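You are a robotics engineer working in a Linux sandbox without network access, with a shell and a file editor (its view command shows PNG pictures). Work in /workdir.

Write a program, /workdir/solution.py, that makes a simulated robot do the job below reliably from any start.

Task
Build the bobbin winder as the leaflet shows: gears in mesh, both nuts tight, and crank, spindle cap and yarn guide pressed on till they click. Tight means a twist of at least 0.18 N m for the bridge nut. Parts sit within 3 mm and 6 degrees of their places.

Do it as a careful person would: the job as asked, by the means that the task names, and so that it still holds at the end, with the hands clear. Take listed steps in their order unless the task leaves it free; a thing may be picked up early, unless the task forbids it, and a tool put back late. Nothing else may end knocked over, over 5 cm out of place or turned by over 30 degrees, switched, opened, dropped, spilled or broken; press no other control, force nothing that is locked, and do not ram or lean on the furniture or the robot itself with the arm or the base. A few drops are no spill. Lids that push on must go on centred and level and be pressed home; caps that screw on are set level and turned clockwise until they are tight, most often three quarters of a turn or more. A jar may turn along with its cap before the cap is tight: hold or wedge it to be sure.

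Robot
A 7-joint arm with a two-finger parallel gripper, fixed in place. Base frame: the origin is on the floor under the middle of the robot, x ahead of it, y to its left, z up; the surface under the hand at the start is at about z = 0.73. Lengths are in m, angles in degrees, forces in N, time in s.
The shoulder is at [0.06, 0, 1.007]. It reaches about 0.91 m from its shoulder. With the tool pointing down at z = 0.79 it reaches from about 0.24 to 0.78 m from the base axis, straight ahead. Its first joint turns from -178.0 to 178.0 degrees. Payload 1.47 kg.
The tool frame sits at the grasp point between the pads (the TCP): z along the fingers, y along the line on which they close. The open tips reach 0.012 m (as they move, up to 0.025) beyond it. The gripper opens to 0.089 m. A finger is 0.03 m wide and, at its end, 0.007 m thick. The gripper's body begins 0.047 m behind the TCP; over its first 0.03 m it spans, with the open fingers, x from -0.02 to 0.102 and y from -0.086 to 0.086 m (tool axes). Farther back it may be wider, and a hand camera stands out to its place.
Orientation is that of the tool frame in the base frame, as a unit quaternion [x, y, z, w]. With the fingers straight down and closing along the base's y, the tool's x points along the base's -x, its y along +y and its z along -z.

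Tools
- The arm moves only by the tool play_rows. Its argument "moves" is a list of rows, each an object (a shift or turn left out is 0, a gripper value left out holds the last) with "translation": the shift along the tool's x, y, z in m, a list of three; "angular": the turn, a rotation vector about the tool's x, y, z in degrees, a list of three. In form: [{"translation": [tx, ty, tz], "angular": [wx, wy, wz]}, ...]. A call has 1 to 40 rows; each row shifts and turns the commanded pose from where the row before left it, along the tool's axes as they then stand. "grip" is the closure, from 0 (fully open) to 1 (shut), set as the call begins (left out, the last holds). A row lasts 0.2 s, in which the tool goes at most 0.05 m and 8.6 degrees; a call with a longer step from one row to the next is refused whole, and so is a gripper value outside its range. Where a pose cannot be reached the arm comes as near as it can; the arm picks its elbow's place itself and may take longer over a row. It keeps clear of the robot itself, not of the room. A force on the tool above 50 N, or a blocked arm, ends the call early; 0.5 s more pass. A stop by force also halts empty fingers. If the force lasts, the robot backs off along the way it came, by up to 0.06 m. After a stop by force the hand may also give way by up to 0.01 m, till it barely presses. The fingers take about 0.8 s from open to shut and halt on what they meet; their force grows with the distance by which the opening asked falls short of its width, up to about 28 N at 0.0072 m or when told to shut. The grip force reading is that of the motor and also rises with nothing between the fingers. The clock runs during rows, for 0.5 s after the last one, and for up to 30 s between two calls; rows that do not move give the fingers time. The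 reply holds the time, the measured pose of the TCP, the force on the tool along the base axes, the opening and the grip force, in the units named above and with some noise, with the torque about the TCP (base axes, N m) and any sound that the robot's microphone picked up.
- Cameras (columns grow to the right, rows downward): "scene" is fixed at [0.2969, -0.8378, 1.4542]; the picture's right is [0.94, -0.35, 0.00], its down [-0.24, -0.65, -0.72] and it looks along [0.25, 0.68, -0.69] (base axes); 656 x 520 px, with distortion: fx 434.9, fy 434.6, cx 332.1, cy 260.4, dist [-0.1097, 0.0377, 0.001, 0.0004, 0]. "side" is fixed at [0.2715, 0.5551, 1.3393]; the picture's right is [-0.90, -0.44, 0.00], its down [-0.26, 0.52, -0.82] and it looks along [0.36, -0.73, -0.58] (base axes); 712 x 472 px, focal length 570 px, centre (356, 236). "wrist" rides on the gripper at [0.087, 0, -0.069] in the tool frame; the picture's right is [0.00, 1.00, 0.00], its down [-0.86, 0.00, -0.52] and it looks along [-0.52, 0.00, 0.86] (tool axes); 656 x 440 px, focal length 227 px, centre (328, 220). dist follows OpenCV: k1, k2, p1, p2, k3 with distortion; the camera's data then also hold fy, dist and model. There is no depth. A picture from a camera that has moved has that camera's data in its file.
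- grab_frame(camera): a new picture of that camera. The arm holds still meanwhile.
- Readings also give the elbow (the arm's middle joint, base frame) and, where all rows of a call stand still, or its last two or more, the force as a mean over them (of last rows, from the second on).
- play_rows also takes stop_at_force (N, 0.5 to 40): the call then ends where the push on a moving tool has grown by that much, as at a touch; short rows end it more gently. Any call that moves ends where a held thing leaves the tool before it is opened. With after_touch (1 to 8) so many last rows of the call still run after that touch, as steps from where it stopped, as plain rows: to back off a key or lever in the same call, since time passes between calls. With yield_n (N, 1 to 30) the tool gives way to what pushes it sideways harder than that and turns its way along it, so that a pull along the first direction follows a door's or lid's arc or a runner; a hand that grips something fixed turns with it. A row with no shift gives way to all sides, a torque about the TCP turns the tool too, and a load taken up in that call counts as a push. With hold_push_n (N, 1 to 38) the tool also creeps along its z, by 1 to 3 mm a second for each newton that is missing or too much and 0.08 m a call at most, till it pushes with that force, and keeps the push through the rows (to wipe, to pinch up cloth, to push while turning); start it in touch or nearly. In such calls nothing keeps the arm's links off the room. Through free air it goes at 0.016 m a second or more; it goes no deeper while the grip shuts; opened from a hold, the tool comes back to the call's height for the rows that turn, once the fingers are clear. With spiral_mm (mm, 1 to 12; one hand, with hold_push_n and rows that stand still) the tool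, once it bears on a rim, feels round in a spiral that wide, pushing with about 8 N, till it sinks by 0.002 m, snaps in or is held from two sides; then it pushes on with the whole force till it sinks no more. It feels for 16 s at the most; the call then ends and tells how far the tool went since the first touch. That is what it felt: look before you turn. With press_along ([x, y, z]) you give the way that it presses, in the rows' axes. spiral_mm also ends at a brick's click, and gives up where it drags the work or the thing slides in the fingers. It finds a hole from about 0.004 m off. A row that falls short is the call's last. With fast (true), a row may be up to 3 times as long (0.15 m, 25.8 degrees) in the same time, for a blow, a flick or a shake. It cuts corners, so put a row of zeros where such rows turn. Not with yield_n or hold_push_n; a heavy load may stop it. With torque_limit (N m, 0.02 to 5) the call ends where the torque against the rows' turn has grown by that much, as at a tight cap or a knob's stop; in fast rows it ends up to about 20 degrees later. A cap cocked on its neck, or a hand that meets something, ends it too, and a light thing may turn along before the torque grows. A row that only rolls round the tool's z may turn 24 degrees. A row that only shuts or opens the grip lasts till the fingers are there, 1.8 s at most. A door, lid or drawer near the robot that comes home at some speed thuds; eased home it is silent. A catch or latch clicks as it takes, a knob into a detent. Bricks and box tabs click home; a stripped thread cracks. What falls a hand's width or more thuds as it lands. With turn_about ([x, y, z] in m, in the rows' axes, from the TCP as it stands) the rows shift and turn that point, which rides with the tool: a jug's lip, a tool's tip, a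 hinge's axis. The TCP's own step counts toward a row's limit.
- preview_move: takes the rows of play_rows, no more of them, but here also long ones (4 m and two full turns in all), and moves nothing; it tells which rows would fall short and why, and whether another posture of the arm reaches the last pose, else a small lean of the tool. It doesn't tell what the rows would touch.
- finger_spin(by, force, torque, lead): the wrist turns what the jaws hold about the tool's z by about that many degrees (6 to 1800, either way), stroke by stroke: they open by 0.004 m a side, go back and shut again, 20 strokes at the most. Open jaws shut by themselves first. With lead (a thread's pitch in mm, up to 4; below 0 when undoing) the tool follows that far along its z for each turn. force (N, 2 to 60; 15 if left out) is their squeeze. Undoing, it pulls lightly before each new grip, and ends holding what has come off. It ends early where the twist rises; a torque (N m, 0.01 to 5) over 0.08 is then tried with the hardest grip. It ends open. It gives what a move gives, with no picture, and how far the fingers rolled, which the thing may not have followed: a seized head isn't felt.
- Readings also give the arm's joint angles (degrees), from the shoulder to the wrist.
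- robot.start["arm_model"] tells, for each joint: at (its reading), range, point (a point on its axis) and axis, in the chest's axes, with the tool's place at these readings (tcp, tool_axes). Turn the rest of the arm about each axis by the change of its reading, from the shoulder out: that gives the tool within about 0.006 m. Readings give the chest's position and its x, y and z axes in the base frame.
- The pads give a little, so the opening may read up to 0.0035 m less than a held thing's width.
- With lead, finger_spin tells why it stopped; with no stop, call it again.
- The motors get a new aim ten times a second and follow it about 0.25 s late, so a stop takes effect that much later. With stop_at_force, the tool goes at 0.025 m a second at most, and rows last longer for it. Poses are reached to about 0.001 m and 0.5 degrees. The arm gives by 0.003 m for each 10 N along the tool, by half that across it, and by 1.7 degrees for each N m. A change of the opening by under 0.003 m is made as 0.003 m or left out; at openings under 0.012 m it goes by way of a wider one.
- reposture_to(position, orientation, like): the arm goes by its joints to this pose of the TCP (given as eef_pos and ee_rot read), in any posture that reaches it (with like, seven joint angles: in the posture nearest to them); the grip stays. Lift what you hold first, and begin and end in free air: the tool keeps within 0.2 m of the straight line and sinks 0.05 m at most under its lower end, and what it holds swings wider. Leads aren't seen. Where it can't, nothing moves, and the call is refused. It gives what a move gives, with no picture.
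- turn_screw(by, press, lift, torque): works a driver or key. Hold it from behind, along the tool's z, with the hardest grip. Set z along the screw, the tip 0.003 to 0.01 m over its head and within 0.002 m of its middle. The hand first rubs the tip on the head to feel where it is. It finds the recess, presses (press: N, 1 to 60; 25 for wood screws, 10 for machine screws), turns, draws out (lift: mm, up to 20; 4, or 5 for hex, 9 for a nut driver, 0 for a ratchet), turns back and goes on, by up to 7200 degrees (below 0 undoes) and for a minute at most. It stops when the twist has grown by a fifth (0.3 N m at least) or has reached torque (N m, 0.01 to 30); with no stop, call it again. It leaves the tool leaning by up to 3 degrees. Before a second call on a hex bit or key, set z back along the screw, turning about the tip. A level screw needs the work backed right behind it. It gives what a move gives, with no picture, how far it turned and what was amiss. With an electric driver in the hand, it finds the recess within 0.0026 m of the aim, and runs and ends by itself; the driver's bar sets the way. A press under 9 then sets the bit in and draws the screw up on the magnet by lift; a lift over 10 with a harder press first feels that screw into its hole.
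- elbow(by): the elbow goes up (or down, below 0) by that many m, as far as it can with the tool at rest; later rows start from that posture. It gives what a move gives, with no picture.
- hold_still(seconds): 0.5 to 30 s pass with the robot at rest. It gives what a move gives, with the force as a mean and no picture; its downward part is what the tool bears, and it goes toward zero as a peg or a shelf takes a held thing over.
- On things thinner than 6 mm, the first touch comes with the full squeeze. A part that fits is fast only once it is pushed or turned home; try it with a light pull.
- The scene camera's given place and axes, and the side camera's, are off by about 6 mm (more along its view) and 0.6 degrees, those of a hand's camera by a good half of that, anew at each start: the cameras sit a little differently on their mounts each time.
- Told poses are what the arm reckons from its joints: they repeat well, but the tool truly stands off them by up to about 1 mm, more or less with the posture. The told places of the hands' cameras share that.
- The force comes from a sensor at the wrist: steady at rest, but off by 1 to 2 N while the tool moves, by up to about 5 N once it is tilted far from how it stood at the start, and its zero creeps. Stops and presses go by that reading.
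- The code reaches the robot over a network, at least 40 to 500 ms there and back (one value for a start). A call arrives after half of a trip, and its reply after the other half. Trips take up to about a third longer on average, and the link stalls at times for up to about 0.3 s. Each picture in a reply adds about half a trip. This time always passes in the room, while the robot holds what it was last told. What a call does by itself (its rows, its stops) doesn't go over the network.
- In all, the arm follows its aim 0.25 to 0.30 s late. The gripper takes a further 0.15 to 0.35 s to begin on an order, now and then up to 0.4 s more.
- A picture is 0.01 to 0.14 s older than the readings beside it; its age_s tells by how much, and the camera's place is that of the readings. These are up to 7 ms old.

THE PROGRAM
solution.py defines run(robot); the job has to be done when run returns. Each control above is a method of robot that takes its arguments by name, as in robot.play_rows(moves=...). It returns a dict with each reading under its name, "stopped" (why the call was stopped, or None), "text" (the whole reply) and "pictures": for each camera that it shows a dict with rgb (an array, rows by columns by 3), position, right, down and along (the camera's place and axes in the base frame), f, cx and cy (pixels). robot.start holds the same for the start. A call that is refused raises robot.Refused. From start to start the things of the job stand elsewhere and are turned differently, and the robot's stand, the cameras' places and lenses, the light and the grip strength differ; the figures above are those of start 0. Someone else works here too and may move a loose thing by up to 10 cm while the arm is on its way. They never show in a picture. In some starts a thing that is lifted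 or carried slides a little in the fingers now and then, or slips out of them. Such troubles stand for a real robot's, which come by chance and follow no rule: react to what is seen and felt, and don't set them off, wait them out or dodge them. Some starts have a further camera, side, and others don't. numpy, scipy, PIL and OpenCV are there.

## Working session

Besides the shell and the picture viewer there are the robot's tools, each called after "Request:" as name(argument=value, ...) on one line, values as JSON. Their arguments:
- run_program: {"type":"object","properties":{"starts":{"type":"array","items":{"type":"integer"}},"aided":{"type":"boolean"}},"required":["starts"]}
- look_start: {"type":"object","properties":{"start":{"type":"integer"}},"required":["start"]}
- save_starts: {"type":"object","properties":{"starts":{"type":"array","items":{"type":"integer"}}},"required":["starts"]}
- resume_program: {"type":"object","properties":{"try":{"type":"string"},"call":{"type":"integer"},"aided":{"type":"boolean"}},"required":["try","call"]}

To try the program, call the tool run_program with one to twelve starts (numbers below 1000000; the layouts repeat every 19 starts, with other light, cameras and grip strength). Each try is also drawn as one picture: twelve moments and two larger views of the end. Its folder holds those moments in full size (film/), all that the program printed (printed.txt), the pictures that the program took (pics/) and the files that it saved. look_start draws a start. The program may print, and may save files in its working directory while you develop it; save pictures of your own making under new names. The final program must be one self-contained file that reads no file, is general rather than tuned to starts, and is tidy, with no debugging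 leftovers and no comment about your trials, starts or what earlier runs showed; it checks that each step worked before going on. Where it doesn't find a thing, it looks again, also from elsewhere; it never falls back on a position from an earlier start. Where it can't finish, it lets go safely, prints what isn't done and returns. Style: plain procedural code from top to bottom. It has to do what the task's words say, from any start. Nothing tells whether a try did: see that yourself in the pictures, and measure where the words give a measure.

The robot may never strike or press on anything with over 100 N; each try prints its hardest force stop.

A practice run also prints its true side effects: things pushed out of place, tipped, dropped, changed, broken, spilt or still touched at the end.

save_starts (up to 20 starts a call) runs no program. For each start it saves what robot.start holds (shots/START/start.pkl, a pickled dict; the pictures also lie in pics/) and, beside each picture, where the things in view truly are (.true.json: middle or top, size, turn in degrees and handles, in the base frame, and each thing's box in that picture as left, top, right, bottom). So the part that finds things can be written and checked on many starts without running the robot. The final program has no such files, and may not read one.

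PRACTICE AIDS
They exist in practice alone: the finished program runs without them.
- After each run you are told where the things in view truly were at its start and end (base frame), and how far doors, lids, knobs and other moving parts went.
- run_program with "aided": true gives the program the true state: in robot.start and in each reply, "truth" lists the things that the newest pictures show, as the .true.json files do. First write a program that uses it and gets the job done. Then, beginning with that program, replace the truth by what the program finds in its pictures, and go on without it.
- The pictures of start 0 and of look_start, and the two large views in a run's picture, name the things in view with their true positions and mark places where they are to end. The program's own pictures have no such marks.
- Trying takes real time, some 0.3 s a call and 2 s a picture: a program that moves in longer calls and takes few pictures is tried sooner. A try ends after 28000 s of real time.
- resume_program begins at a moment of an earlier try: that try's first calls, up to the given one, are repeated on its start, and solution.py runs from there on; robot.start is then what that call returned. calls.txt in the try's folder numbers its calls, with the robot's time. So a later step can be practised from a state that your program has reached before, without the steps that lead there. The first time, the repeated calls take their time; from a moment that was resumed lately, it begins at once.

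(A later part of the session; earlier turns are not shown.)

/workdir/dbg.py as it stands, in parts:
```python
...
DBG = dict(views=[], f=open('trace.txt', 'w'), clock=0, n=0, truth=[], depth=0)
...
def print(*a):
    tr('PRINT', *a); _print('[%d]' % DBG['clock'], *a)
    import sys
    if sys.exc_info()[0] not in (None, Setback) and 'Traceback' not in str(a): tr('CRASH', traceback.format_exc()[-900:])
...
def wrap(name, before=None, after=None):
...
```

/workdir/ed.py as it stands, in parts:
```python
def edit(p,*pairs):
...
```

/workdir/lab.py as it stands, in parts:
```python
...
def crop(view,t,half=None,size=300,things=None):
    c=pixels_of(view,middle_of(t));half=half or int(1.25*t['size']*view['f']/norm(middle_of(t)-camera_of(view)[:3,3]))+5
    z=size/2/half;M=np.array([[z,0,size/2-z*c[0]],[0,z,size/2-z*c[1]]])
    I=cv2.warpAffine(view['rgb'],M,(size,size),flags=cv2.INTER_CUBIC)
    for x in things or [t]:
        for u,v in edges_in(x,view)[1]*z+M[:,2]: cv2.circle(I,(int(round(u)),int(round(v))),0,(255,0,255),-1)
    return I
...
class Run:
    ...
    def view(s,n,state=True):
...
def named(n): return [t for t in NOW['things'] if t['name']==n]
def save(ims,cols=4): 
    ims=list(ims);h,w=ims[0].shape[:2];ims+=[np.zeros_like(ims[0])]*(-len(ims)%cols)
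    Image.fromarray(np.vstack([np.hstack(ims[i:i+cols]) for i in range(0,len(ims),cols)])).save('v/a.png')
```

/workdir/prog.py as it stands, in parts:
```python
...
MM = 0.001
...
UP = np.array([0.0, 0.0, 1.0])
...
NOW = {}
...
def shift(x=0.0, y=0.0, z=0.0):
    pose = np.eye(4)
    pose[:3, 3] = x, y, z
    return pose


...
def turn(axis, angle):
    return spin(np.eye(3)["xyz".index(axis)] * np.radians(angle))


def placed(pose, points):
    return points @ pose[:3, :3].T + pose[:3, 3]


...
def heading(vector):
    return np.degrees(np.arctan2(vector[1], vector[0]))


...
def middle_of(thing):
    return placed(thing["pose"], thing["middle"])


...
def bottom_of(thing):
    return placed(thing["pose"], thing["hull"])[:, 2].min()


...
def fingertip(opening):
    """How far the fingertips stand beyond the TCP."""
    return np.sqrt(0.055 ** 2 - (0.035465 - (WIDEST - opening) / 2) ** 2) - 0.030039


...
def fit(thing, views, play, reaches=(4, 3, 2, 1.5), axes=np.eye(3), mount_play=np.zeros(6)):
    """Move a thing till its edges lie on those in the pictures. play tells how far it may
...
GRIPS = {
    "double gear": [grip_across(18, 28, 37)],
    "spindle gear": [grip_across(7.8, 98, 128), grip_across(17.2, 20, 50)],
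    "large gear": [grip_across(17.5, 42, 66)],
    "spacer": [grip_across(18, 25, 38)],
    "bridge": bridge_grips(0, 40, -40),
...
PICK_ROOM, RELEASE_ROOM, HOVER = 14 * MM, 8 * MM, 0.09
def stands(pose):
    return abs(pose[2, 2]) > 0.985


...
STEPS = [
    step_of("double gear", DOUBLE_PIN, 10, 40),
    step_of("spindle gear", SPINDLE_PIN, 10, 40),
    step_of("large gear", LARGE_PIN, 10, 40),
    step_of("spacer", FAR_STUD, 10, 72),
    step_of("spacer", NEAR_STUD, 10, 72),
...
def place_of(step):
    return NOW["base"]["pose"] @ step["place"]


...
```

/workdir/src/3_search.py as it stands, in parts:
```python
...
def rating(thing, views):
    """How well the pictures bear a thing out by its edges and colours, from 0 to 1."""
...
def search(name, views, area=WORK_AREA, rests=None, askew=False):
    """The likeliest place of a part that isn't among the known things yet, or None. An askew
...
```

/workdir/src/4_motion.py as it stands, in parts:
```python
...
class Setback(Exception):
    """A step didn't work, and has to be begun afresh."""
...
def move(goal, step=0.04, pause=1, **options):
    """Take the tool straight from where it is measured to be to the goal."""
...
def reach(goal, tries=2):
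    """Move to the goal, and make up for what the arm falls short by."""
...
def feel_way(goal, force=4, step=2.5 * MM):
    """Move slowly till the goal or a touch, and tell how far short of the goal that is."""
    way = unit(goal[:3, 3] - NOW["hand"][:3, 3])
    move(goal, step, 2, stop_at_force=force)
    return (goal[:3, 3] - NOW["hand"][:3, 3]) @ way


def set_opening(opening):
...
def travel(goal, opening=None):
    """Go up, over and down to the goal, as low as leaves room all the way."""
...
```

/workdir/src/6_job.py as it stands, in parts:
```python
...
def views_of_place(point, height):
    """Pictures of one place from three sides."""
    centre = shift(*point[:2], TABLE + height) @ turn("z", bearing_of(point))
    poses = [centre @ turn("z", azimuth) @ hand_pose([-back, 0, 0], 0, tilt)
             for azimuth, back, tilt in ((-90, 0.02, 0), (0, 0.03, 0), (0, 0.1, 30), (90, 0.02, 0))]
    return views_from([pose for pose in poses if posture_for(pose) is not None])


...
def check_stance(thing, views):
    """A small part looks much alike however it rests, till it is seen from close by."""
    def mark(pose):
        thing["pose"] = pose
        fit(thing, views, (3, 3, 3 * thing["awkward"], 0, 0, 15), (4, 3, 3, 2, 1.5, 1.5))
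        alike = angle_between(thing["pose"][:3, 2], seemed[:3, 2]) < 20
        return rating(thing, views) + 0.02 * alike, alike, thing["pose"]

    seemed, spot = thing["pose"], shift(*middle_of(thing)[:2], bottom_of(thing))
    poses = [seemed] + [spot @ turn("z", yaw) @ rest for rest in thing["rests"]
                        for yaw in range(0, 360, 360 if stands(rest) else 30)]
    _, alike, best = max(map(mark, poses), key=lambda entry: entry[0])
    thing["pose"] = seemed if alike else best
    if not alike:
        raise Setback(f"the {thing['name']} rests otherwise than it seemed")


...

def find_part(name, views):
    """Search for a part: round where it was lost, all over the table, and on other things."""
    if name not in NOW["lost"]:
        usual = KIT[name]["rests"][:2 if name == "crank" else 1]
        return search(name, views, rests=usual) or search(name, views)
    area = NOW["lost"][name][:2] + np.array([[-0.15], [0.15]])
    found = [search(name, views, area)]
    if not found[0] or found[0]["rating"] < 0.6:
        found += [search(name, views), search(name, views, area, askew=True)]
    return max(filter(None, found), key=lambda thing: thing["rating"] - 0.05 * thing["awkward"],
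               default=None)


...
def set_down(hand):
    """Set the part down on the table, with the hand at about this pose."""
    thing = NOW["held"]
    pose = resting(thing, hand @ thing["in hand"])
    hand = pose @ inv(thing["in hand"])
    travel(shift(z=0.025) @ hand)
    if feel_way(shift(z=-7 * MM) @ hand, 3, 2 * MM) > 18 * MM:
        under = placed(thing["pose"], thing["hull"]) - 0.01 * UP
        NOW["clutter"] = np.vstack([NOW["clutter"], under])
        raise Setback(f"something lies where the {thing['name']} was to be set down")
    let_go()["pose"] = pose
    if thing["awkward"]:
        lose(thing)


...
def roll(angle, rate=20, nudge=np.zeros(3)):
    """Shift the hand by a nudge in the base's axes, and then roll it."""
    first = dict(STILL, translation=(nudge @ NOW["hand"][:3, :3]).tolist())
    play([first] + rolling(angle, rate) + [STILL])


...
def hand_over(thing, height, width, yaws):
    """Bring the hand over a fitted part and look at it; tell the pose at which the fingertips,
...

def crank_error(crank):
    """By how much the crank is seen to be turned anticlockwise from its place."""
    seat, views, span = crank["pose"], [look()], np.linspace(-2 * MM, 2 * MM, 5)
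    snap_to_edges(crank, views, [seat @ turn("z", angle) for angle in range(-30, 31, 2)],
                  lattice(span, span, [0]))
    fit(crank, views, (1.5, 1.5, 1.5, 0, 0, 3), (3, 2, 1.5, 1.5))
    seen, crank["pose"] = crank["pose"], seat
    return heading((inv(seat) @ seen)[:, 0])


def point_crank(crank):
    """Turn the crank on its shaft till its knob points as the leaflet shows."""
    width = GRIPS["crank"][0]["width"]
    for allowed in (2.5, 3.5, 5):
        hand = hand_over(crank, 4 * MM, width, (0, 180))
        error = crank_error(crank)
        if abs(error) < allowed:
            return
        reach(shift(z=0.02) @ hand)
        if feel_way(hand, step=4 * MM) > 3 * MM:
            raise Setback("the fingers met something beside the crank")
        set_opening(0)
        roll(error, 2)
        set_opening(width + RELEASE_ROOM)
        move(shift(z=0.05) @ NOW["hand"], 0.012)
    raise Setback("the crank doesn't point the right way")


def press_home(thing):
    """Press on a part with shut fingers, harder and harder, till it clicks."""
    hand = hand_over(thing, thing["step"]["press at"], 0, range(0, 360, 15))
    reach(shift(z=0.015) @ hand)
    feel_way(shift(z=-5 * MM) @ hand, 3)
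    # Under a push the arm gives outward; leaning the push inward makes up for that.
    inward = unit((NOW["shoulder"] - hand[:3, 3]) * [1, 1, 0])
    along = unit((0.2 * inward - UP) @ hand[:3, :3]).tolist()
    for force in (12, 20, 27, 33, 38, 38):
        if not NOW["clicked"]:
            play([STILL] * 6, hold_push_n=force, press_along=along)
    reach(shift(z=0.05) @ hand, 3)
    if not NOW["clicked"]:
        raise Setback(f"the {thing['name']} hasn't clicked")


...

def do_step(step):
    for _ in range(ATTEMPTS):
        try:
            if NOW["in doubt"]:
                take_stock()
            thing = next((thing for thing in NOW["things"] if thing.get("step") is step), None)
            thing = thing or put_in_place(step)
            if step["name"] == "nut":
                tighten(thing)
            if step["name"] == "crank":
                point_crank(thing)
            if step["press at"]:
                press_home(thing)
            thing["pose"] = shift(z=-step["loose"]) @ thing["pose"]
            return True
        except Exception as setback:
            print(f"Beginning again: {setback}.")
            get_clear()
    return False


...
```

View /workdir/v/a.png

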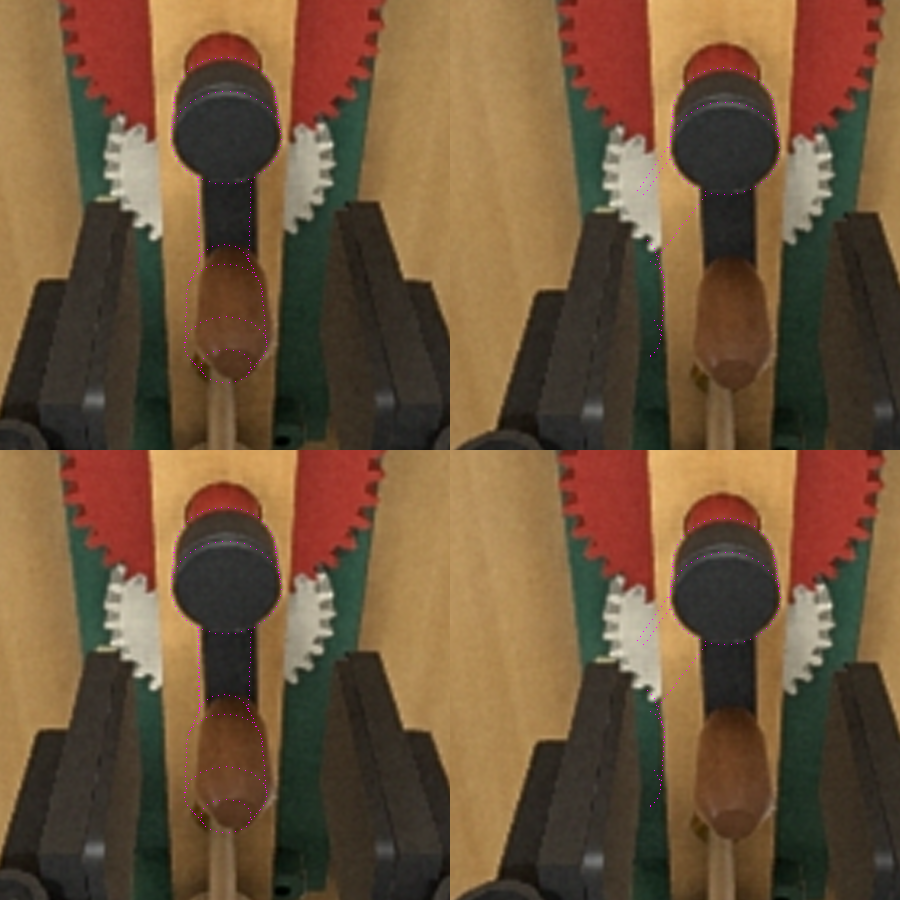

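```bash
cd /workdir && export OMP_NUM_THREADS=1 OPENBLAS_NUM_THREADS=1 && cat > /tmp/e1.py <<'E'
from ed import edit
edit('src/6_job.py', ('def crank_error(crank):', 'def press_home(thing):'), '''def crank_error(crank):
    """Look at the crank from three sides; tell how far it is turned anticlockwise from its place."""
    def mark(angle):
        crank["pose"] = seat @ turn("z", angle)
        fit(crank, views, (1.5, 1.5, 1.5, 0, 0, 4), (3, 2, 1.5, 1.5))
        return rating(crank, views) - abs(angle) / 1000, heading((inv(seat) @ crank["pose"])[:, 0])

    seat = shift(z=crank["step"]["loose"]) @ place_of(crank["step"])
    views = views_of_place(middle_of(crank), 0.2)
    error = max(map(mark, range(-42, 43, 6)))[1]
    crank["pose"] = seat @ turn("z", error)
    return error


def point_crank(crank):
    """Turn the crank on its shaft till its knob points as the leaflet shows."""
    width = GRIPS["crank"][0]["width"]
    for allowed in (3, 4, 5):
        error = crank_error(crank)
        if abs(error) < allowed:
            return
        hand = hand_over(crank, 4 * MM, width, (0, 180))
        reach(shift(z=0.02) @ hand)
        if feel_way(hand, step=4 * MM) > 3 * MM:
            raise Setback("the fingers met something beside the crank")
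        set_opening(0)
        roll(error, 2)
        set_opening(width + RELEASE_ROOM)
        move(shift(z=0.05) @ NOW["hand"], 0.012)
    raise Setback("the crank doesn't point the right way")


def press_home(thing):''')
E
cat ed.py; PYTHONPATH=. python /tmp/e1.py; grep -n "def press_home" src/6_job.py
cat > t35.py <<'E'
import lab
from lab import *
for d in sorted(glob.glob('runs/0[23][0-9]*')):
    if d<'runs/026': continue
    try: R=Run(d)
    except Exception as e: continue
    E=[v for v in R.V if any(a=='crank' and c for a,b,c in v['things']) and v['opening']>0.08]
    groups=[]
    for e in E:
        c=[b for a,b,f in e['things'] if a=='crank'][0]
        if norm(e['hand'][:2,3]-c[:2,3])>0.16 or e['hand'][2,3]>0.975: continue
        if groups and e['n']-groups[-1][-1]<=4 and len(groups[-1])<4: groups[-1].append(e['n'])
        else: groups.append([e['n']])
    for g in [g for g in groups if len(g)>=3][:3]:
        V=[R.view(n) for n in g]; c=named('crank')[0]; c['step']=STEPS[8]
        T=[t for v in V for t in v['truth'] if t['name']=='crank']
        lab.views_of_place=lambda *a: V
        t0=time.time(); e=crank_error(c)
        print(d[5:],g,'err %.1f'%e,'yaw %.1f'%heading(c['pose'][:,0]),'true',T and T[0]['yaw'],'rating %.2f'%rating(c,V),'%.1fs'%(time.time()-t0), 'z',[round(v['hand'][2,3],2) for v in V])
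E
python t35.py
```

```text
def edit(p,*pairs):
    s=open(p).read()
    for a,b in zip(pairs[::2],pairs[1::2]):
        if isinstance(a,tuple):
            i=s.index(a[0]);j=s.index(a[1],i) if a[1] else len(s);s=s[:i]+b+s[j:]
        else:
            assert s.count(a)==1,(p,a,s.count(a));s=s.replace(a,b)
    open(p,'w').write(s)
539:def press_home(thing):def press_home(thing):Traceback (most recent call last):
  File "/workdir/t35.py", line 1, in <module>
    import lab
  File "/workdir/lab.py", line 4, in <module>
    exec(''.join(open(f).read() for f in sorted(glob.glob('src/*.py'))))
    ~~~~^^^^^^^^^^^^^^^^^^^^^^^^^^^^^^^^^^^^^^^^^^^^^^^^^^^^^^^^^^^^^^^^
  File "<string>", line 1915
    def press_home(thing):def press_home(thing):
                          ^^^
SyntaxError: invalid syntax
```

```bash
cd /workdir && export OMP_NUM_THREADS=1 OPENBLAS_NUM_THREADS=1 && sed -i 's/^def press_home(thing):def press_home(thing):/def press_home(thing):/' src/6_job.py && python t35.py
```

```text
028_start57 [869, 872, 875] err -0.0 yaw -90.5 true -90.0 rating 0.43 0.9s z [np.float64(0.94), np.float64(0.94), np.float64(0.94)]
028_start71 [1055, 1058, 1061, 1064] err 2.2 yaw -88.1 true -88.0 rating 0.54 1.2s z [np.float64(0.94), np.float64(0.94), np.float64(0.94), np.float64(0.94)]
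028_start71 [1097, 1100, 1103, 1106] err 2.1 yaw -88.2 true -88.0 rating 0.53 1.2s z [np.float64(0.94), np.float64(0.94), np.float64(0.94), np.float64(0.94)]
028_start74 [1015, 1018, 1021, 1024] err -3.6 yaw -93.6 true -94.0 rating 0.53 1.3s z [np.float64(0.97), np.float64(0.97), np.float64(0.97), np.float64(0.97)]
028_start74 [1057, 1060, 1063, 1066] err -3.9 yaw -93.9 true -94.0 rating 0.53 1.4s z [np.float64(0.94), np.float64(0.94), np.float64(0.94), np.float64(0.94)]
028_start74 [1170, 1173, 1176, 1179] err -3.7 yaw -93.7 true -94.0 rating 0.53 1.4s z [np.float64(0.97), np.float64(0.97), np.float64(0.97), np.float64(0.97)]
030_start102 [631, 634, 637, 640] err -1.9 yaw -91.9 true -92.0 rating 0.63 1.4s z [np.float64(0.97), np.float64(0.97), np.float64(0.97), np.float64(0.97)]
030_start107 [690, 693, 696, 699] err 0.3 yaw -89.7 true -90.0 rating 0.65 1.4s z [np.float64(0.97), np.float64(0.97), np.float64(0.97), np.float64(0.97)]
030_start107 [768, 771, 774, 777] err 0.2 yaw -89.8 true -90.0 rating 0.65 1.5s z [np.float64(0.97), np.float64(0.97), np.float64(0.97), np.float64(0.97)]
030_start111 [726, 729, 732, 735] err 0.6 yaw -89.4 true -89.0 rating 0.65 1.5s z [np.float64(0.97), np.float64(0.97), np.float64(0.97), np.float64(0.97)]
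030_start112 [836, 839, 842, 845] err -0.9 yaw -90.9 true -91.0 rating 0.56 1.4s z [np.float64(0.97), np.float64(0.97), np.float64(0.97), np.float64(0.97)]
030_start112 [876, 879, 882, 885] err -0.9 yaw -91.0 true -91.0 rating 0.56 1.3s z [np.float64(0.97), np.float64(0.97), np.float64(0.97), np.float64(0.97)]
030_start113 [666, 669, 672, 675] err -0.9 yaw -90.9 true -91.0 rating 0.55 1.4s z [np.float64(0.97), np.float64(0.97), np.float64(0.97), np.float64(0.97)]
031_start115 [628, 631, 634, 637] err 0.3 yaw -89.6 true -90.0 rating 0.65 1.3s z [np.float64(0.97), np.float64(0.97), np.float64(0.97), np.float64(0.97)]
031_start116 [636, 639, 642, 645] err -0.4 yaw -90.5 true -90.0 rating 0.65 1.4s z [np.float64(0.97), np.float64(0.97), np.float64(0.97), np.float64(0.97)]
031_start116 [691, 694, 697, 700] err -0.4 yaw -90.4 true -90.0 rating 0.63 1.4s z [np.float64(0.97), np.float64(0.97), np.float64(0.97), np.float64(0.97)]
031_start117 [668, 671, 674, 677] err -1.5 yaw -91.5 true -92.0 rating 0.52 1.5s z [np.float64(0.97), np.float64(0.97), np.float64(0.97), np.float64(0.97)]
031_start119 [715, 718, 721, 724] err -0.7 yaw -90.8 true -91.0 rating 0.56 1.5s z [np.float64(0.97), np.float64(0.97), np.float64(0.97), np.float64(0.97)]
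031_start123 [682, 685, 688, 691] err -0.9 yaw -90.9 true -91.0 rating 0.61 1.5s z [np.float64(0.97), np.float64(0.97), np.float64(0.97), np.float64(0.97)]
031_start124 [660, 663, 666, 669] err 3.6 yaw -85.5 true -85.0 rating 0.58 1.4s z [np.float64(0.97), np.float64(0.97), np.float64(0.97), np.float64(0.97)]
031_start124 [703, 706, 709, 712] err 3.9 yaw -85.3 true -85.0 rating 0.58 1.4s z [np.float64(0.97), np.float64(0.97), np.float64(0.97), np.float64(0.97)]
031_start129 [687, 690, 693, 696] err 0.9 yaw -89.2 true -89.0 rating 0.60 1.4s z [np.float64(0.97), np.float64(0.97), np.float64(0.97), np.float64(0.97)]
031_start129 [740, 743, 746, 749] err 0.9 yaw -89.2 true -89.0 rating 0.59 1.5s z [np.float64(0.97), np.float64(0.97), np.float64(0.97), np.float64(0.97)]
031_start129 [800, 803, 806, 809] err 0.9 yaw -89.1 true -89.0 rating 0.60 1.4s z [np.float64(0.97), np.float64(0.97), np.float64(0.97), np.float64(0.97)]
033_start121 [1216, 1219, 1222, 1225] err -2.6 yaw -93.0 true -93.0 rating 0.61 1.3s z [np.float64(0.97), np.float64(0.97), np.float64(0.97), np.float64(0.97)]
033_start121 [1285, 1288, 1291, 1294] err -2.4 yaw -92.7 true -93.0 rating 0.59 1.3s z [np.float64(0.97), np.float64(0.97), np.float64(0.97), np.float64(0.97)]
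033_start122 [680, 683, 686, 689] err -0.8 yaw -90.7 true -91.0 rating 0.48 1.4s z [np.float64(0.97), np.float64(0.97), np.float64(0.97), np.float64(0.97)]
033_start122 [1101, 1104, 1107, 1110] err -0.9 yaw -90.2 true -90.0 rating 0.54 1.5s z [np.float64(0.94), np.float64(0.94), np.float64(0.94), np.float64(0.94)]
033_start126 [990, 993, 996, 999] err 0.2 yaw -89.8 true -90.0 rating 0.57 1.4s z [np.float64(0.97), np.float64(0.97), np.float64(0.97), np.float64(0.97)]
```

```bash
cd /workdir; grep -n "something lies" -B8 runs/033_start121/trace.txt | cut -c1-210 | head -40; echo; grep -n "rests otherwise" runs/033_start128/trace.txt | cut -c1-120; grep -n "CHOOSE_PART\|SEARCH ->\|IS_THERE -> nut" runs/033_start128/trace.txt | grep -v None | sed -n '20,70p' | cut -c1-170
```

```text
117-  75  156.2    . play 9 stop_a=6 p [0.7786, 0.465, 0.8809] F [-0.6, -0.4, -1.5] Tz 0.0 o 0.008 g 27.8 q [32, 65, 3, 51, -18, 20, 19] 
118-  75  156.2   FEEL_WAY -> short 0.4 (2s)
119-  75  156.2   SET_DOWN 
120-  76  157.4    . play 2 p [0.7782, 0.4649, 0.9259] F [-0.5, -0.5, -1.7] Tz 0.01 o 0.008 g 28.2 q [31, 61, 4, 50, -17, 25, 18] 
121-  77  160.1    . repo 0 p [0.3628, 0.4624, 0.9257] F [-0.6, -0.6, -1.5] Tz -0.03 o 0.008 g 28.1 q [38, 5, 13, 142, -27, -12, 19] 
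122-  78  161.5    . play 4 p [0.3649, 0.4637, 0.88] F [-1.1, -0.4, 3.4] Tz -0.04 o 0.008 g 27.8 q [53, 13, 0, 143, -12, -22, 6] 
123-  79  162.6     . play 20 stop_a=3 p [0.3652, 0.4639, 0.88] F [-0.8, -0.7, 0.9] Tz -0.05 o 0.008 g 27.7 q [52, 13, 1, 143, -12, -21, 6] stopped in row 2: touch
124-  79  162.6    FEEL_WAY -> short 35.8 (1s)
125:  79  162.6   PRINT Beginning again: something lies where the spindle gear was to be set down.
--
130-  81  171.1    SET_DOWN 
131-  82  172.3     . play 1 p [0.363, 0.4644, 1.0448] F [-0.9, -0.5, -1.8] Tz -0.06 o 0.008 g 27.8 q [-55, 23, 112, 131, -53, 18, 35] 
132-  82  172.3     REFUSED reposture_to it found no way there; nothing moved {'position': [0.28447544830273025, 0.3821365793899857, 1.0444], 'like': [59.54715499517543, -33.25783521140568, 0.0, 155.13542991921
133-  83  175.1     . repo 0 p [0.3202, 0.4099, 0.893] F [-0.5, -0.2, -1.8] Tz -0.02 o 0.008 g 27.8 q [0, -5, 58, 143, -25, 15, 16] 
134-  84  177.1     . repo 0 p [0.2841, 0.382, 1.0445] F [-0.7, -0.4, -1.5] Tz -0.05 o 0.008 g 27.9 q [60, -33, 0, 155, 1, 13, -1] 
135-  85  179.1     . play 7 p [0.2852, 0.3836, 0.8796] F [-1.3, -0.6, 4.5] Tz -0.05 o 0.008 g 28.2 q [61, -2, -1, 165, 0, -29, -1] 
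136-  86  180.2      . play 20 stop_a=3 p [0.285, 0.3833, 0.8796] F [-0.6, -0.2, 0.0] Tz -0.04 o 0.008 g 28.0 q [61, -3, -2, 165, 0, -28, 0] stopped in row 2: touch
137-  86  180.2     FEEL_WAY -> short 35.3 (1s)
138:  86  180.2    PRINT While getting clear: something lies where the spindle gear was to be set down.
--
140-  88  188.7     . play 32 stop_a=15 p [0.2852, 0.3855, 1.0262] F [-0.7, -0.2, -1.7] Tz -0.06 o 0.008 g 27.9 q [58, -31, 2, 157, 4, 9, -4] 
141-  88  188.7    FEEL_WAY -> short -0.4 (6s)
142-  88  188.7    SET_DOWN 
143-  89  189.9     . play 1 p [0.285, 0.3854, 1.0456] F [-0.8, -0.4, -1.6] Tz -0.05 o 0.008 g 27.8 q [58, -33, 2, 154, 4, 13, -3] 
144-  90  193.1     . repo 0 p [0.2797, 0.5297, 1.0458] F [-0.2, -0.5, -1.6] Tz 0.03 o 0.008 g 28.1 q [82, 12, 2, 99, -48, 71, 100] 
145-  91  195.2     . play 7 p [0.2808, 0.5312, 0.879] F [-0.6, -1.3, 4.1] Tz 0.01 o 0.008 g 27.9 q [81, 24, 1, 109, -58, 57, 119] 
146-  92  196.4      . play 20 stop_a=3 p [0.2806, 0.5313, 0.879] F [-0.6, -0.1, 0.6] Tz 0.01 o 0.008 g 27.8 q [81, 24, 1, 109, -58, 57, 119] stopped in row 3: touch
147-  92  196.4     FEEL_WAY -> short 34.7 (1s)
148:  92  196.4    PRINT While getting clear: something lies where the spindle gear was to be set down.
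--
150-  94  204.9     . play 32 stop_a=15 p [0.2828, 0.5314, 1.0253] F [-0.4, -0.5, -1.5] Tz 0.04 o 0.008 g 28.0 q [80, 13, 4, 101, -50, 69, 103] 
151-  94  204.9    FEEL_WAY -> short -0.2 (7s)
152-  94  204.9    SET_DOWN 
153-  95  206.3     . play 2 p [0.2829, 0.5312, 1.0712] F [-0.2, -0.5, -1.5] Tz 0.03 o 0.008 g 27.6 q [80, 12, 4, 96, -48, 74, 98] 
154-  96  209.2     . repo 0 p [0.441, 0.4232, 1.0704] F [-0.7, -0.3, -1.5] Tz -0.04 o 0.008 g 28.1 q [48, -8, -1, 130, -10, 14, 12] 
155-  97  211.6     . play 7 p [0.4413, 0.4239, 0.8778] F [-1.2, -0.9, 3.4] Tz -0.06 o 0.008 g 27.2 q [34, 16, 8, 118, -134, -1, 130] 
156-  98  212.8      . play 19 stop_a=3 p [0.4416, 0.4235, 0.8777] F [-0.6, -0.3, 0.6] Tz -0.03 o 0.008 g 27.3 q [33, 16, 9, 118, -135, 0, 130] stopped in row 3: touch
157-  98  212.8     FEEL_WAY -> short 33.4 (1s)
158:  98  212.8    PRINT While getting clear: something lies where the spindle gear was to be set down.

765: 513 1015.8   PRINT Beginning again: the nut rests otherwise than it seemed.
778: 521 1032.3   PRINT Beginning again: the nut rests otherwise than it seemed.
795: 533 1054.8   PRINT Beginning again: the nut rests otherwise than it seemed.
808: 541 1070.5   PRINT Beginning again: the nut rests otherwise than it seemed.
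824: 552 1091.2   PRINT Beginning again: the nut rests otherwise than it seemed.
838: 561 1108.8   PRINT Beginning again: the nut rests otherwise than it seemed.
853: 571 1128.1   PRINT Beginning again: the nut rests otherwise than it seemed.
177: 104  216.1   CHOOSE_PART -> (array([0.5798, 0.4171, 0.749 ]), 'az 44 tilt 0', 0.032, False) (1s)
214: 126  259.4   CHOOSE_PART -> (array([0.5479, 0.4908, 0.749 ]), 'az 45 tilt 0', 0.032, False) (1s)
285: 177  351.4     IS_THERE -> nut True 0.82 err [-0.1 -0.1  0. ] tilt 0 (0s)
286: 177  351.4     IS_THERE -> nut True 0.77 err [-0.4  0.4  0. ] tilt 0 (0s)
289: 177  351.4     SEARCH -> bridge 0.75 [0.6919 0.2427 0.735 ] up 0 askew False (2s)
291: 177  351.4   CHOOSE_PART -> (array([0.6919, 0.2427, 0.735 ]), 'az 71 tilt 0', 0.05, False) (36s)
355: 225  437.1    IS_THERE -> nut True 0.82 err [ 0.1 -0.1  0. ] tilt 0 (0s)
356: 225  437.1    IS_THERE -> nut True 0.80 err [-0.6  0.4  0. ] tilt 0 (0s)
371: 237  458.0    SEARCH -> bridge 0.67 [0.6433 0.2128 0.735 ] up 0 askew False (3s)
427: 279  553.8    IS_THERE -> nut True 0.82  (0s)
428: 279  553.8    IS_THERE -> nut True 0.77  (0s)
443: 291  574.8    SEARCH -> bridge 0.57 [0.6421 0.1977 0.735 ] up 0 askew False (3s)
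444: 291  574.8    SEARCH -> bridge 0.57 [0.6421 0.1977 0.735 ] up 0 askew False (2s)
502: 334  685.6    IS_THERE -> nut True 0.81  (0s)
503: 334  685.6    IS_THERE -> nut True 0.75  (0s)
518: 346  706.5    SEARCH -> bridge 0.65 [0.6476 0.31   0.735 ] up 0 askew False (3s)
521: 346  706.5   CHOOSE_PART -> (array([0.6476, 0.31  , 0.735 ]), 'az 87 tilt 14', 0.05, array([0.368, 0.41 ])) (5s)
581: 391  789.0    IS_THERE -> nut True 0.81 err [-0.3 -0.1  0. ] tilt 0 (0s)
582: 391  789.0    IS_THERE -> nut True 0.79 err [-0.7  0.4  0. ] tilt 0 (0s)
597: 403  810.0    SEARCH -> bridge 0.73 [0.6532 0.3116 0.735 ] up 0 askew False (3s)
600: 403  810.0   CHOOSE_PART -> (array([0.6532, 0.3116, 0.735 ]), 'az 80 tilt 0', 0.043, False) (0s)
635: 425  860.0   CHOOSE_PART -> (array([ 0.4711, -0.0868,  0.736 ]), 'az 29 tilt 0', 0.04, False) (1s)
641: 430  870.4   IS_THERE -> nut True 0.78 err [0.1 0.5 0. ] tilt 0 (0s)
643: 430  870.4   IS_THERE -> nut True 0.67 err [0.1 0.4 0. ] tilt 0 (0s)
648: 433  874.9   IS_THERE -> nut True 0.74 err [-0.1  0.3  0. ] tilt 0 (0s)
675: 448  904.7   CHOOSE_PART -> (array([ 0.4828, -0.1453,  0.736 ]), 'az -74 tilt 0', 0.04, False) (1s)
681: 453  913.2   IS_THERE -> nut True 0.76 err [-0.4  0.3  0. ] tilt 0 (0s)
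686: 456  917.6   IS_THERE -> nut True 0.65 err [-0.2  0.5  0. ] tilt 0 (0s)
750: 504  997.8    SEARCH -> nut 0.71 [ 0.3605 -0.1586  0.736 ] up 0 askew False (1s)
753: 504  997.8   CHOOSE_PART -> (array([ 0.3605, -0.1586,  0.736 ]), 'az 0 tilt 0', 0.04, False) (1s)
758: 508 1007.6   IS_THERE -> nut True 0.72 err [1.7 0.7 0. ] tilt 180 (0s)
762: 511 1012.0   IS_THERE -> nut True 0.63 err [2.6 0.5 0. ] tilt 180 (0s)
769: 515 1020.0   CHOOSE_PART -> (array([ 0.3608, -0.1584,  0.736 ]), 'az -104 tilt 54', 0.04, array([ 0.4806, -0.13  ])) (3s)
773: 518 1027.8   IS_THERE -> nut True 0.65 err [-0.3  0.9  0. ] tilt 180 (0s)
777: 521 1032.3   IS_THERE -> nut True 0.72 err [0.  1.2 0. ] tilt 180 (0s)
783: 524 1038.8   CHOOSE_PART -> (array([ 0.3614, -0.1567,  0.736 ]), 'az -30 tilt 0', 0.04, False) (1s)
788: 528 1046.6   IS_THERE -> nut True 0.72 err [ 1.5 -0.   0. ] tilt 180 (0s)
792: 531 1051.0   IS_THERE -> nut True 0.61 err [ 2.2 -0.9  0. ] tilt 180 (0s)
799: 535 1059.1   CHOOSE_PART -> (array([ 0.3608, -0.1584,  0.736 ]), 'az -104 tilt 54', 0.04, array([ 0.4806, -0.13  ])) (1s)
803: 538 1066.1   IS_THERE -> nut True 0.67 err [-0.6  1.   0. ] tilt 180 (0s)
807: 541 1070.5   IS_THERE -> nut True 0.75 err [0.  1.2 0. ] tilt 180 (0s)
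812: 543 1075.4   CHOOSE_PART -> (array([ 0.3613, -0.1565,  0.736 ]), 'az -30 tilt 0', 0.04, False) (1s)
817: 547 1082.9   IS_THERE -> nut True 0.72 err [ 1.5 -0.3  0. ] tilt 180 (0s)
821: 550 1087.4   IS_THERE -> nut True 0.63 err [ 2.1 -0.5  0. ] tilt 180 (0s)
829: 555 1097.1   CHOOSE_PART -> (array([ 0.3609, -0.1585,  0.736 ]), 'az -104 tilt 54', 0.04, array([ 0.4806, -0.13  ])) (2s)
833: 558 1104.3   IS_THERE -> nut True 0.66 err [-0.3  1.3  0. ] tilt 180 (0s)
837: 561 1108.8   IS_THERE -> nut True 0.72 err [-0.2  1.1  0. ] tilt 180 (0s)
843: 564 1115.3   CHOOSE_PART -> (array([ 0.3611, -0.1566,  0.736 ]), 'az -30 tilt 0', 0.04, False) (1s)
848: 568 1123.0   IS_THERE -> nut True 0.71 err [ 1.6 -0.2  0. ] tilt 180 (0s)
851: 570 1125.9   IS_THERE -> nut True 0.60 err [ 2.1 -1.4  0. ] tilt 180 (0s)
```

```bash
cd /workdir && export OMP_NUM_THREADS=1 OPENBLAS_NUM_THREADS=1 && cat > t36.py <<'E'
import lab
from lab import *
R=Run('033_start128')
def marks(thing,views):
    seemed, spot = thing["pose"], shift(*middle_of(thing)[:2], bottom_of(thing))
    out=[]
    for rest in thing['rests']:
        b=0
        for yaw in range(0, 360, 360 if stands(rest) else 30):
            thing['pose']=spot@turn('z',yaw)@rest
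            fit(thing, views, (3, 3, 0, 0, 0, 15), (4, 3, 3, 2, 1.5, 1.5))
            b=max(b,rating(thing,views))
        out.append(round(float(b),3))
    thing['pose']=seemed
    return out
ims=[]
for g in ([508,511],[518,521],[528,531],[538,541],[508,511,518,521]):
    V=[R.view(n) for n in g]
    t=min(named('nut'),key=lambda t:norm(middle_of(t)-[0.3608,-0.1584,0.736]))
    print(g,'upright/side/upside',marks(t,V),[marks(t,[v]) for v in V])
    if len(ims)<4: ims+=[crop(v,t,size=300,things=[dict(t,pose=shift(z=9))]) for v in V]
save(ims)
E
python t36.py
```

```text
[508, 511] upright/side/upside [0.659, 0.533, 0.697] [[0.719, 0.546, 0.733], [0.633, 0.582, 0.661]]
[518, 521] upright/side/upside [0.729, 0.515, 0.679] [[0.7, 0.561, 0.647], [0.775, 0.522, 0.72]]
[528, 531] upright/side/upside [0.648, 0.507, 0.676] [[0.718, 0.574, 0.717], [0.612, 0.546, 0.636]]
[538, 541] upright/side/upside [0.736, 0.527, 0.7] [[0.723, 0.585, 0.666], [0.791, 0.528, 0.751]]
[508, 511, 518, 521] upright/side/upside [0.638, 0.449, 0.678] [[0.719, 0.546, 0.733], [0.631, 0.581, 0.661], [0.7, 0.561, 0.647], [0.775, 0.522, 0.72]]
```

View /workdir/v/a.png

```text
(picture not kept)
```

```bash
cd /workdir && export OMP_NUM_THREADS=1 OPENBLAS_NUM_THREADS=1 && cat > /tmp/e2.py <<'E'
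from ed import edit
edit('src/6_job.py',
'''    seemed, spot = thing["pose"], shift(*middle_of(thing)[:2], bottom_of(thing))
''','''    views = views + thing.pop("close views", [])
    seemed, spot = thing["pose"], shift(*middle_of(thing)[:2], bottom_of(thing))
''',
'''    if not alike:
        raise Setback(f"the {thing['name']} rests otherwise''','''    if not alike:
        thing["close views"] = views
        raise Setback(f"the {thing['name']} rests otherwise''',
'''    hand = pose @ inv(thing["in hand"])
    travel(shift(z=0.025) @ hand)
    if feel_way(shift(z=-7 * MM) @ hand, 3, 2 * MM) > 18 * MM:
''','''    hand = pose @ inv(thing["in hand"])
    # It may have slid down in the fingers by as much as it stood over their tips.
    tips = placed(hand, fingertip(thing["width"]) * UP)
    slide = max(11 * MM, placed(pose, thing["hull"])[:, 2].max() - tips[2])
    travel(shift(z=slide + 0.014) @ hand)
    if feel_way(shift(z=-7 * MM) @ hand, 3, 2 * MM) > slide + 7 * MM:
''',
'''def find_part(name, views):
    """Search for a part: round where it was lost, all over the table, and on other things."""
''','''def find_part(name, views):
    """Search for a part: round where it was lost, all over the table and, if it is needed now,
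    on other things."""
''',
'''        found += [search(name, views), search(name, views, area, askew=True)]
''','''        found += [search(name, views), name == NOW["needed"] and search(name, views, area, askew=True)]
''',
'''def do_step(step):
''','''def do_step(step):
    NOW["needed"] = step["name"]
''')
E
PYTHONPATH=. python /tmp/e2.py; grep -n "SEARCH\|PRINT\|CHOOSE\|TAKE_STOCK" runs/033_start114/trace.txt | grep -v "None" | cut -c1-190 | sed -n '18,75p'
```

```text
157:  94  186.8   TAKE_STOCK ['bridge', 'crank', 'bobbin', 'drive collar', 'nut', 'tension weight', 'spindle cap']
207: 135  239.7    SEARCH -> bridge 0.85 [ 0.676  -0.1871  0.735 ] up 0 askew False (2s)
217: 135  239.7    SEARCH -> tension weight 0.42 [0.4913 0.4254 0.739 ] up 0 askew False (1s)
220: 135  239.7   TAKE_STOCK -> (['crank', 'bobbin', 'drive collar', 'nut', 'spindle cap'], [-2.4, 1.7, 6.9, 0.3, 0.2, 0.2]) (56s)
221: 135  239.7   CHOOSE_PART -> (array([0.6458, 0.0713, 0.8005]), 'az 2 tilt 0', 0.022, False) (0s)
260: 157  291.8   CHOOSE_PART -> (array([0.5458, 0.1812, 0.7685]), 'az 14 tilt 0', 0.032, False) (0s)
297: 180  332.8   CHOOSE_PART -> (array([ 0.4504, -0.1234,  0.749 ]), 'az -14 tilt 0', 0.032, False) (2s)
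305: 185  339.6   PRINT Beginning again: something is no longer where it was.
310: 188  344.6   TAKE_STOCK ['crank', 'bobbin', 'drive collar', 'tension disc', 'nut', 'spindle cap']
357: 224  391.2    PRINT One view is left out: the arm refused a move (it found no way there; nothing moved).
379: 239  415.0    SEARCH -> tension disc 0.42 [ 0.4187 -0.1944  0.7345] up 0 askew False (1s)
380: 239  415.0    SEARCH -> tension disc 0.42 [ 0.4192 -0.1953  0.7345] up 0 askew False (2s)
381: 239  415.0    SEARCH -> tension disc 0.53 [ 0.5379 -0.1679  0.7633] up 68 askew True (9s)
383: 239  415.0    SEARCH -> nut 0.85 [ 0.4223 -0.1927  0.736 ] up 0 askew False (2s)
386: 239  415.0    SEARCH -> tension weight 0.45 [0.4926 0.42   0.7956] up 109 askew True (5s)
390: 239  415.0   TAKE_STOCK -> (['crank', 'bobbin', 'drive collar', 'spindle cap'], [-2.4, 1.7, 6.9, 0.3, 0.2, 0.2]) (98s)
391: 239  415.0   CHOOSE_PART -> (array([ 0.4503, -0.1232,  0.749 ]), 'az -15 tilt 0', 0.032, False) (2s)
431: 261  485.2   CHOOSE_PART -> (array([ 0.7421, -0.1257,  0.749 ]), 'az -59 tilt 0', 0.032, False) (2s)
485: 298  556.1   PRINT Beginning again: the spacer needed a second look.
501: 308  612.9   PRINT Beginning again: the bridge had to be pushed clear.
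506: 311  617.6   TAKE_STOCK ['bridge', 'crank', 'bobbin', 'drive collar', 'spindle cap']
554: 352  668.6    SEARCH -> bridge 0.84 [ 0.6864 -0.092   0.735 ] up 0 askew False (2s)
564: 352  668.6   TAKE_STOCK -> (['crank', 'bobbin', 'drive collar', 'spindle cap'], [-2.4, 1.7, 6.9, 0.3, 0.2, 0.2]) (54s)
576: 361  721.7   PRINT Beginning again: the bridge had to be pushed clear.
581: 364  726.4   TAKE_STOCK ['bridge', 'crank', 'bobbin', 'drive collar', 'spindle cap']
629: 405  778.5    SEARCH -> bridge 0.83 [0.6963 0.0067 0.735 ] up 0 askew False (2s)
639: 405  778.5   TAKE_STOCK -> (['crank', 'bobbin', 'drive collar', 'spindle cap'], [-2.4, 1.7, 6.9, 0.3, 0.2, 0.2]) (51s)
651: 414  835.3   PRINT Beginning again: the bridge had to be pushed clear.
656: 417  840.0   TAKE_STOCK ['bridge', 'crank', 'bobbin', 'drive collar', 'spindle cap']
704: 458  893.5    SEARCH -> bridge 0.87 [ 0.6868 -0.0915  0.735 ] up 0 askew False (2s)
714: 458  893.5   TAKE_STOCK -> (['crank', 'bobbin', 'drive collar', 'spindle cap'], [-2.4, 1.7, 6.9, 0.3, 0.2, 0.2]) (52s)
726: 467  946.9   PRINT Beginning again: the bridge had to be pushed clear.
731: 470  951.5   TAKE_STOCK ['bridge', 'crank', 'bobbin', 'drive collar', 'spindle cap']
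779: 511 1006.8    SEARCH -> bridge 0.83 [0.697  0.0059 0.735 ] up 0 askew False (2s)
789: 511 1006.8   TAKE_STOCK -> (['crank', 'bobbin', 'drive collar', 'spindle cap'], [-2.4, 1.7, 6.9, 0.3, 0.2, 0.2]) (53s)
800: 519 1062.9   PRINT Beginning again: the bridge had to be pushed clear.
805: 522 1067.7   TAKE_STOCK ['bridge', 'crank', 'bobbin', 'drive collar', 'spindle cap']
853: 563 1121.1    SEARCH -> bridge 0.82 [ 0.6889 -0.0891  0.735 ] up 0 askew False (2s)
863: 563 1121.1   TAKE_STOCK -> (['crank', 'bobbin', 'drive collar', 'spindle cap'], [-2.4, 1.7, 6.9, 0.3, 0.2, 0.2]) (51s)
875: 572 1174.6   PRINT Beginning again: the bridge had to be pushed clear.
881: 576 1180.6   TAKE_STOCK ['bridge', 'crank', 'bobbin', 'drive collar', 'spindle cap']
929: 617 1234.6    SEARCH -> bridge 0.84 [0.6986 0.0051 0.735 ] up 0 askew False (5s)
939: 617 1234.6   TAKE_STOCK -> (['crank', 'bobbin', 'drive collar', 'spindle cap'], [-2.4, 1.7, 6.9, 0.3, 0.2, 0.2]) (58s)
951: 626 1291.7   PRINT Beginning again: the bridge had to be pushed clear.
956: 629 1296.9   TAKE_STOCK ['bridge', 'crank', 'bobbin', 'drive collar', 'spindle cap']
1016: 682 1368.5    SEARCH -> bridge 0.85 [ 0.689  -0.0932  0.735 ] up 0 askew False (2s)
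1026: 682 1368.5    SEARCH -> tension disc 0.51 [ 0.5291 -0.1748  0.7451] up 89 askew True (8s)
1030: 682 1368.5   TAKE_STOCK -> (['crank', 'bobbin', 'drive collar', 'spindle cap'], [-2.4, 1.7, 6.9, 0.3, 0.2, 0.2]) (68s)
1031: 682 1368.5   CHOOSE_PART -> (array([ 0.689 , -0.0932,  0.735 ]), 'az -95 tilt 0', 0.05, False) (0s)
1067: 705 1441.0   CHOOSE_PART -> (array([ 0.4223, -0.1927,  0.736 ]), 'az -30 tilt 0', 0.04, False) (2s)
1096: 723 1469.8   PRINT Beginning again: the nut slipped out of the fingers.
1101: 726 1474.8   TAKE_STOCK ['crank', 'bobbin', 'drive collar', 'nut', 'spindle cap']
1147: 763 1524.3    PRINT One view is left out: the arm refused a move (it found no way there; nothing moved).
1157: 766 1528.6    SEARCH -> nut 0.75 [ 0.4704 -0.0598  0.736 ] up 0 askew False (1s)
1161: 766 1528.6   TAKE_STOCK -> (['crank', 'bobbin', 'drive collar', 'spindle cap'], [-2.4, 1.7, 6.9, 0.3, 0.2, 0.2]) (44s)
1162: 766 1528.6   CHOOSE_PART -> (array([ 0.4704, -0.0598,  0.736 ]), 'az -15 tilt 0', 0.04, False) (2s)
1174: 775 1557.1   PRINT Beginning again: the nut rests otherwise than it seemed.
1178: 777 1560.9   CHOOSE_PART -> (array([ 0.3678, -0.3193,  0.736 ]), 'az -44 tilt 0', 0.04, False) (1s)
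```

```bash
cd /workdir && export OMP_NUM_THREADS=1 OPENBLAS_NUM_THREADS=1 && cat > /tmp/e3.py <<'E'
from ed import edit
edit('src/6_job.py',
'''        found += [search(name, views), name == NOW["needed"] and search(name, views, area, askew=True)]
''','''        found.append(search(name, views))
        if name == NOW["needed"]:
            found.append(search(name, views, area, askew=True))
''',
'''    """Look at the crank from three sides; tell how far it is turned anticlockwise from its place."""
''','''    """Look from three sides how far the crank is turned anticlockwise from its place."""
''')
E
PYTHONPATH=. python /tmp/e3.py; ./build.sh && python lint.py; cat >> dbg.py <<'E'
wrap('crank_error', after=lambda r, c: '%.1f true %s' % (r, [t['yaw'] for t in DBG['truth'] if t['name'] == 'crank']))
E
./build.sh dbg
```

```text
1994 solution.py
unused top ['run']
shift shadows {'y', 'z'}
spaced shadows {'step', 'count'}
lathe shadows {'at'}
slab shadows {'z', 'y'}
bore shadows {'radius', 'z', 'at'}
wheel shadows {'k', 'count'}
washer shadows {'radius'}
circle shadows {'radius', 'z', 'at', 'step'}
line shadows {'step'}
sharp_edges shadows {'z', 'piece', 'step', 'r'}
skin_of shadows {'k', 'z', 'step', 'piece', 'radius', 'r'}
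blocked shadows {'radius', 'z'}
drawing shadows {'step', 'piece'}
edges_in shadows {'z', 'r'}
nearest_edges shadows {'k', 'reach'}
fit shadows {'step', 'play', 'reach'}
likely_poses shadows {'z', 'step', 'look'}
rating shadows {'count'}
best_views shadows {'k', 'count'}
snap_to_edges unused {'mark'}
settle shadows {'play'}
search shadows {'play'}
posture_for shadows {'step', 'roll'}
between shadows {'step'}
move shadows {'step', 'count'}
feel_way shadows {'step'}
grip_between shadows {'closing'}
bridge_grips shadows {'y'}
pad_places shadows {'k', 'z'}
grasps_of shadows {'y', 'roll'}
way_down shadows {'roll'}
free_spots shadows {'radius'}
grasp_to_fit shadows {'step'}
grasp_to_move shadows {'step'}
way_to_push shadows {'y'}
step_of shadows {'at', 'let_go'}
place_of shadows {'step'}
way_in shadows {'step'}
views_of_table shadows {'radius'}
first_grasp shadows {'step'}
choose_part shadows {'step'}
rolling shadows {'count'}
thread_on shadows {'step'}
free_roll shadows {'step'}
tighten shadows {'step'}
put_in_place shadows {'step'}
do_step shadows {'step'}
run shadows {'step'}
long []
2075 solution.py
```

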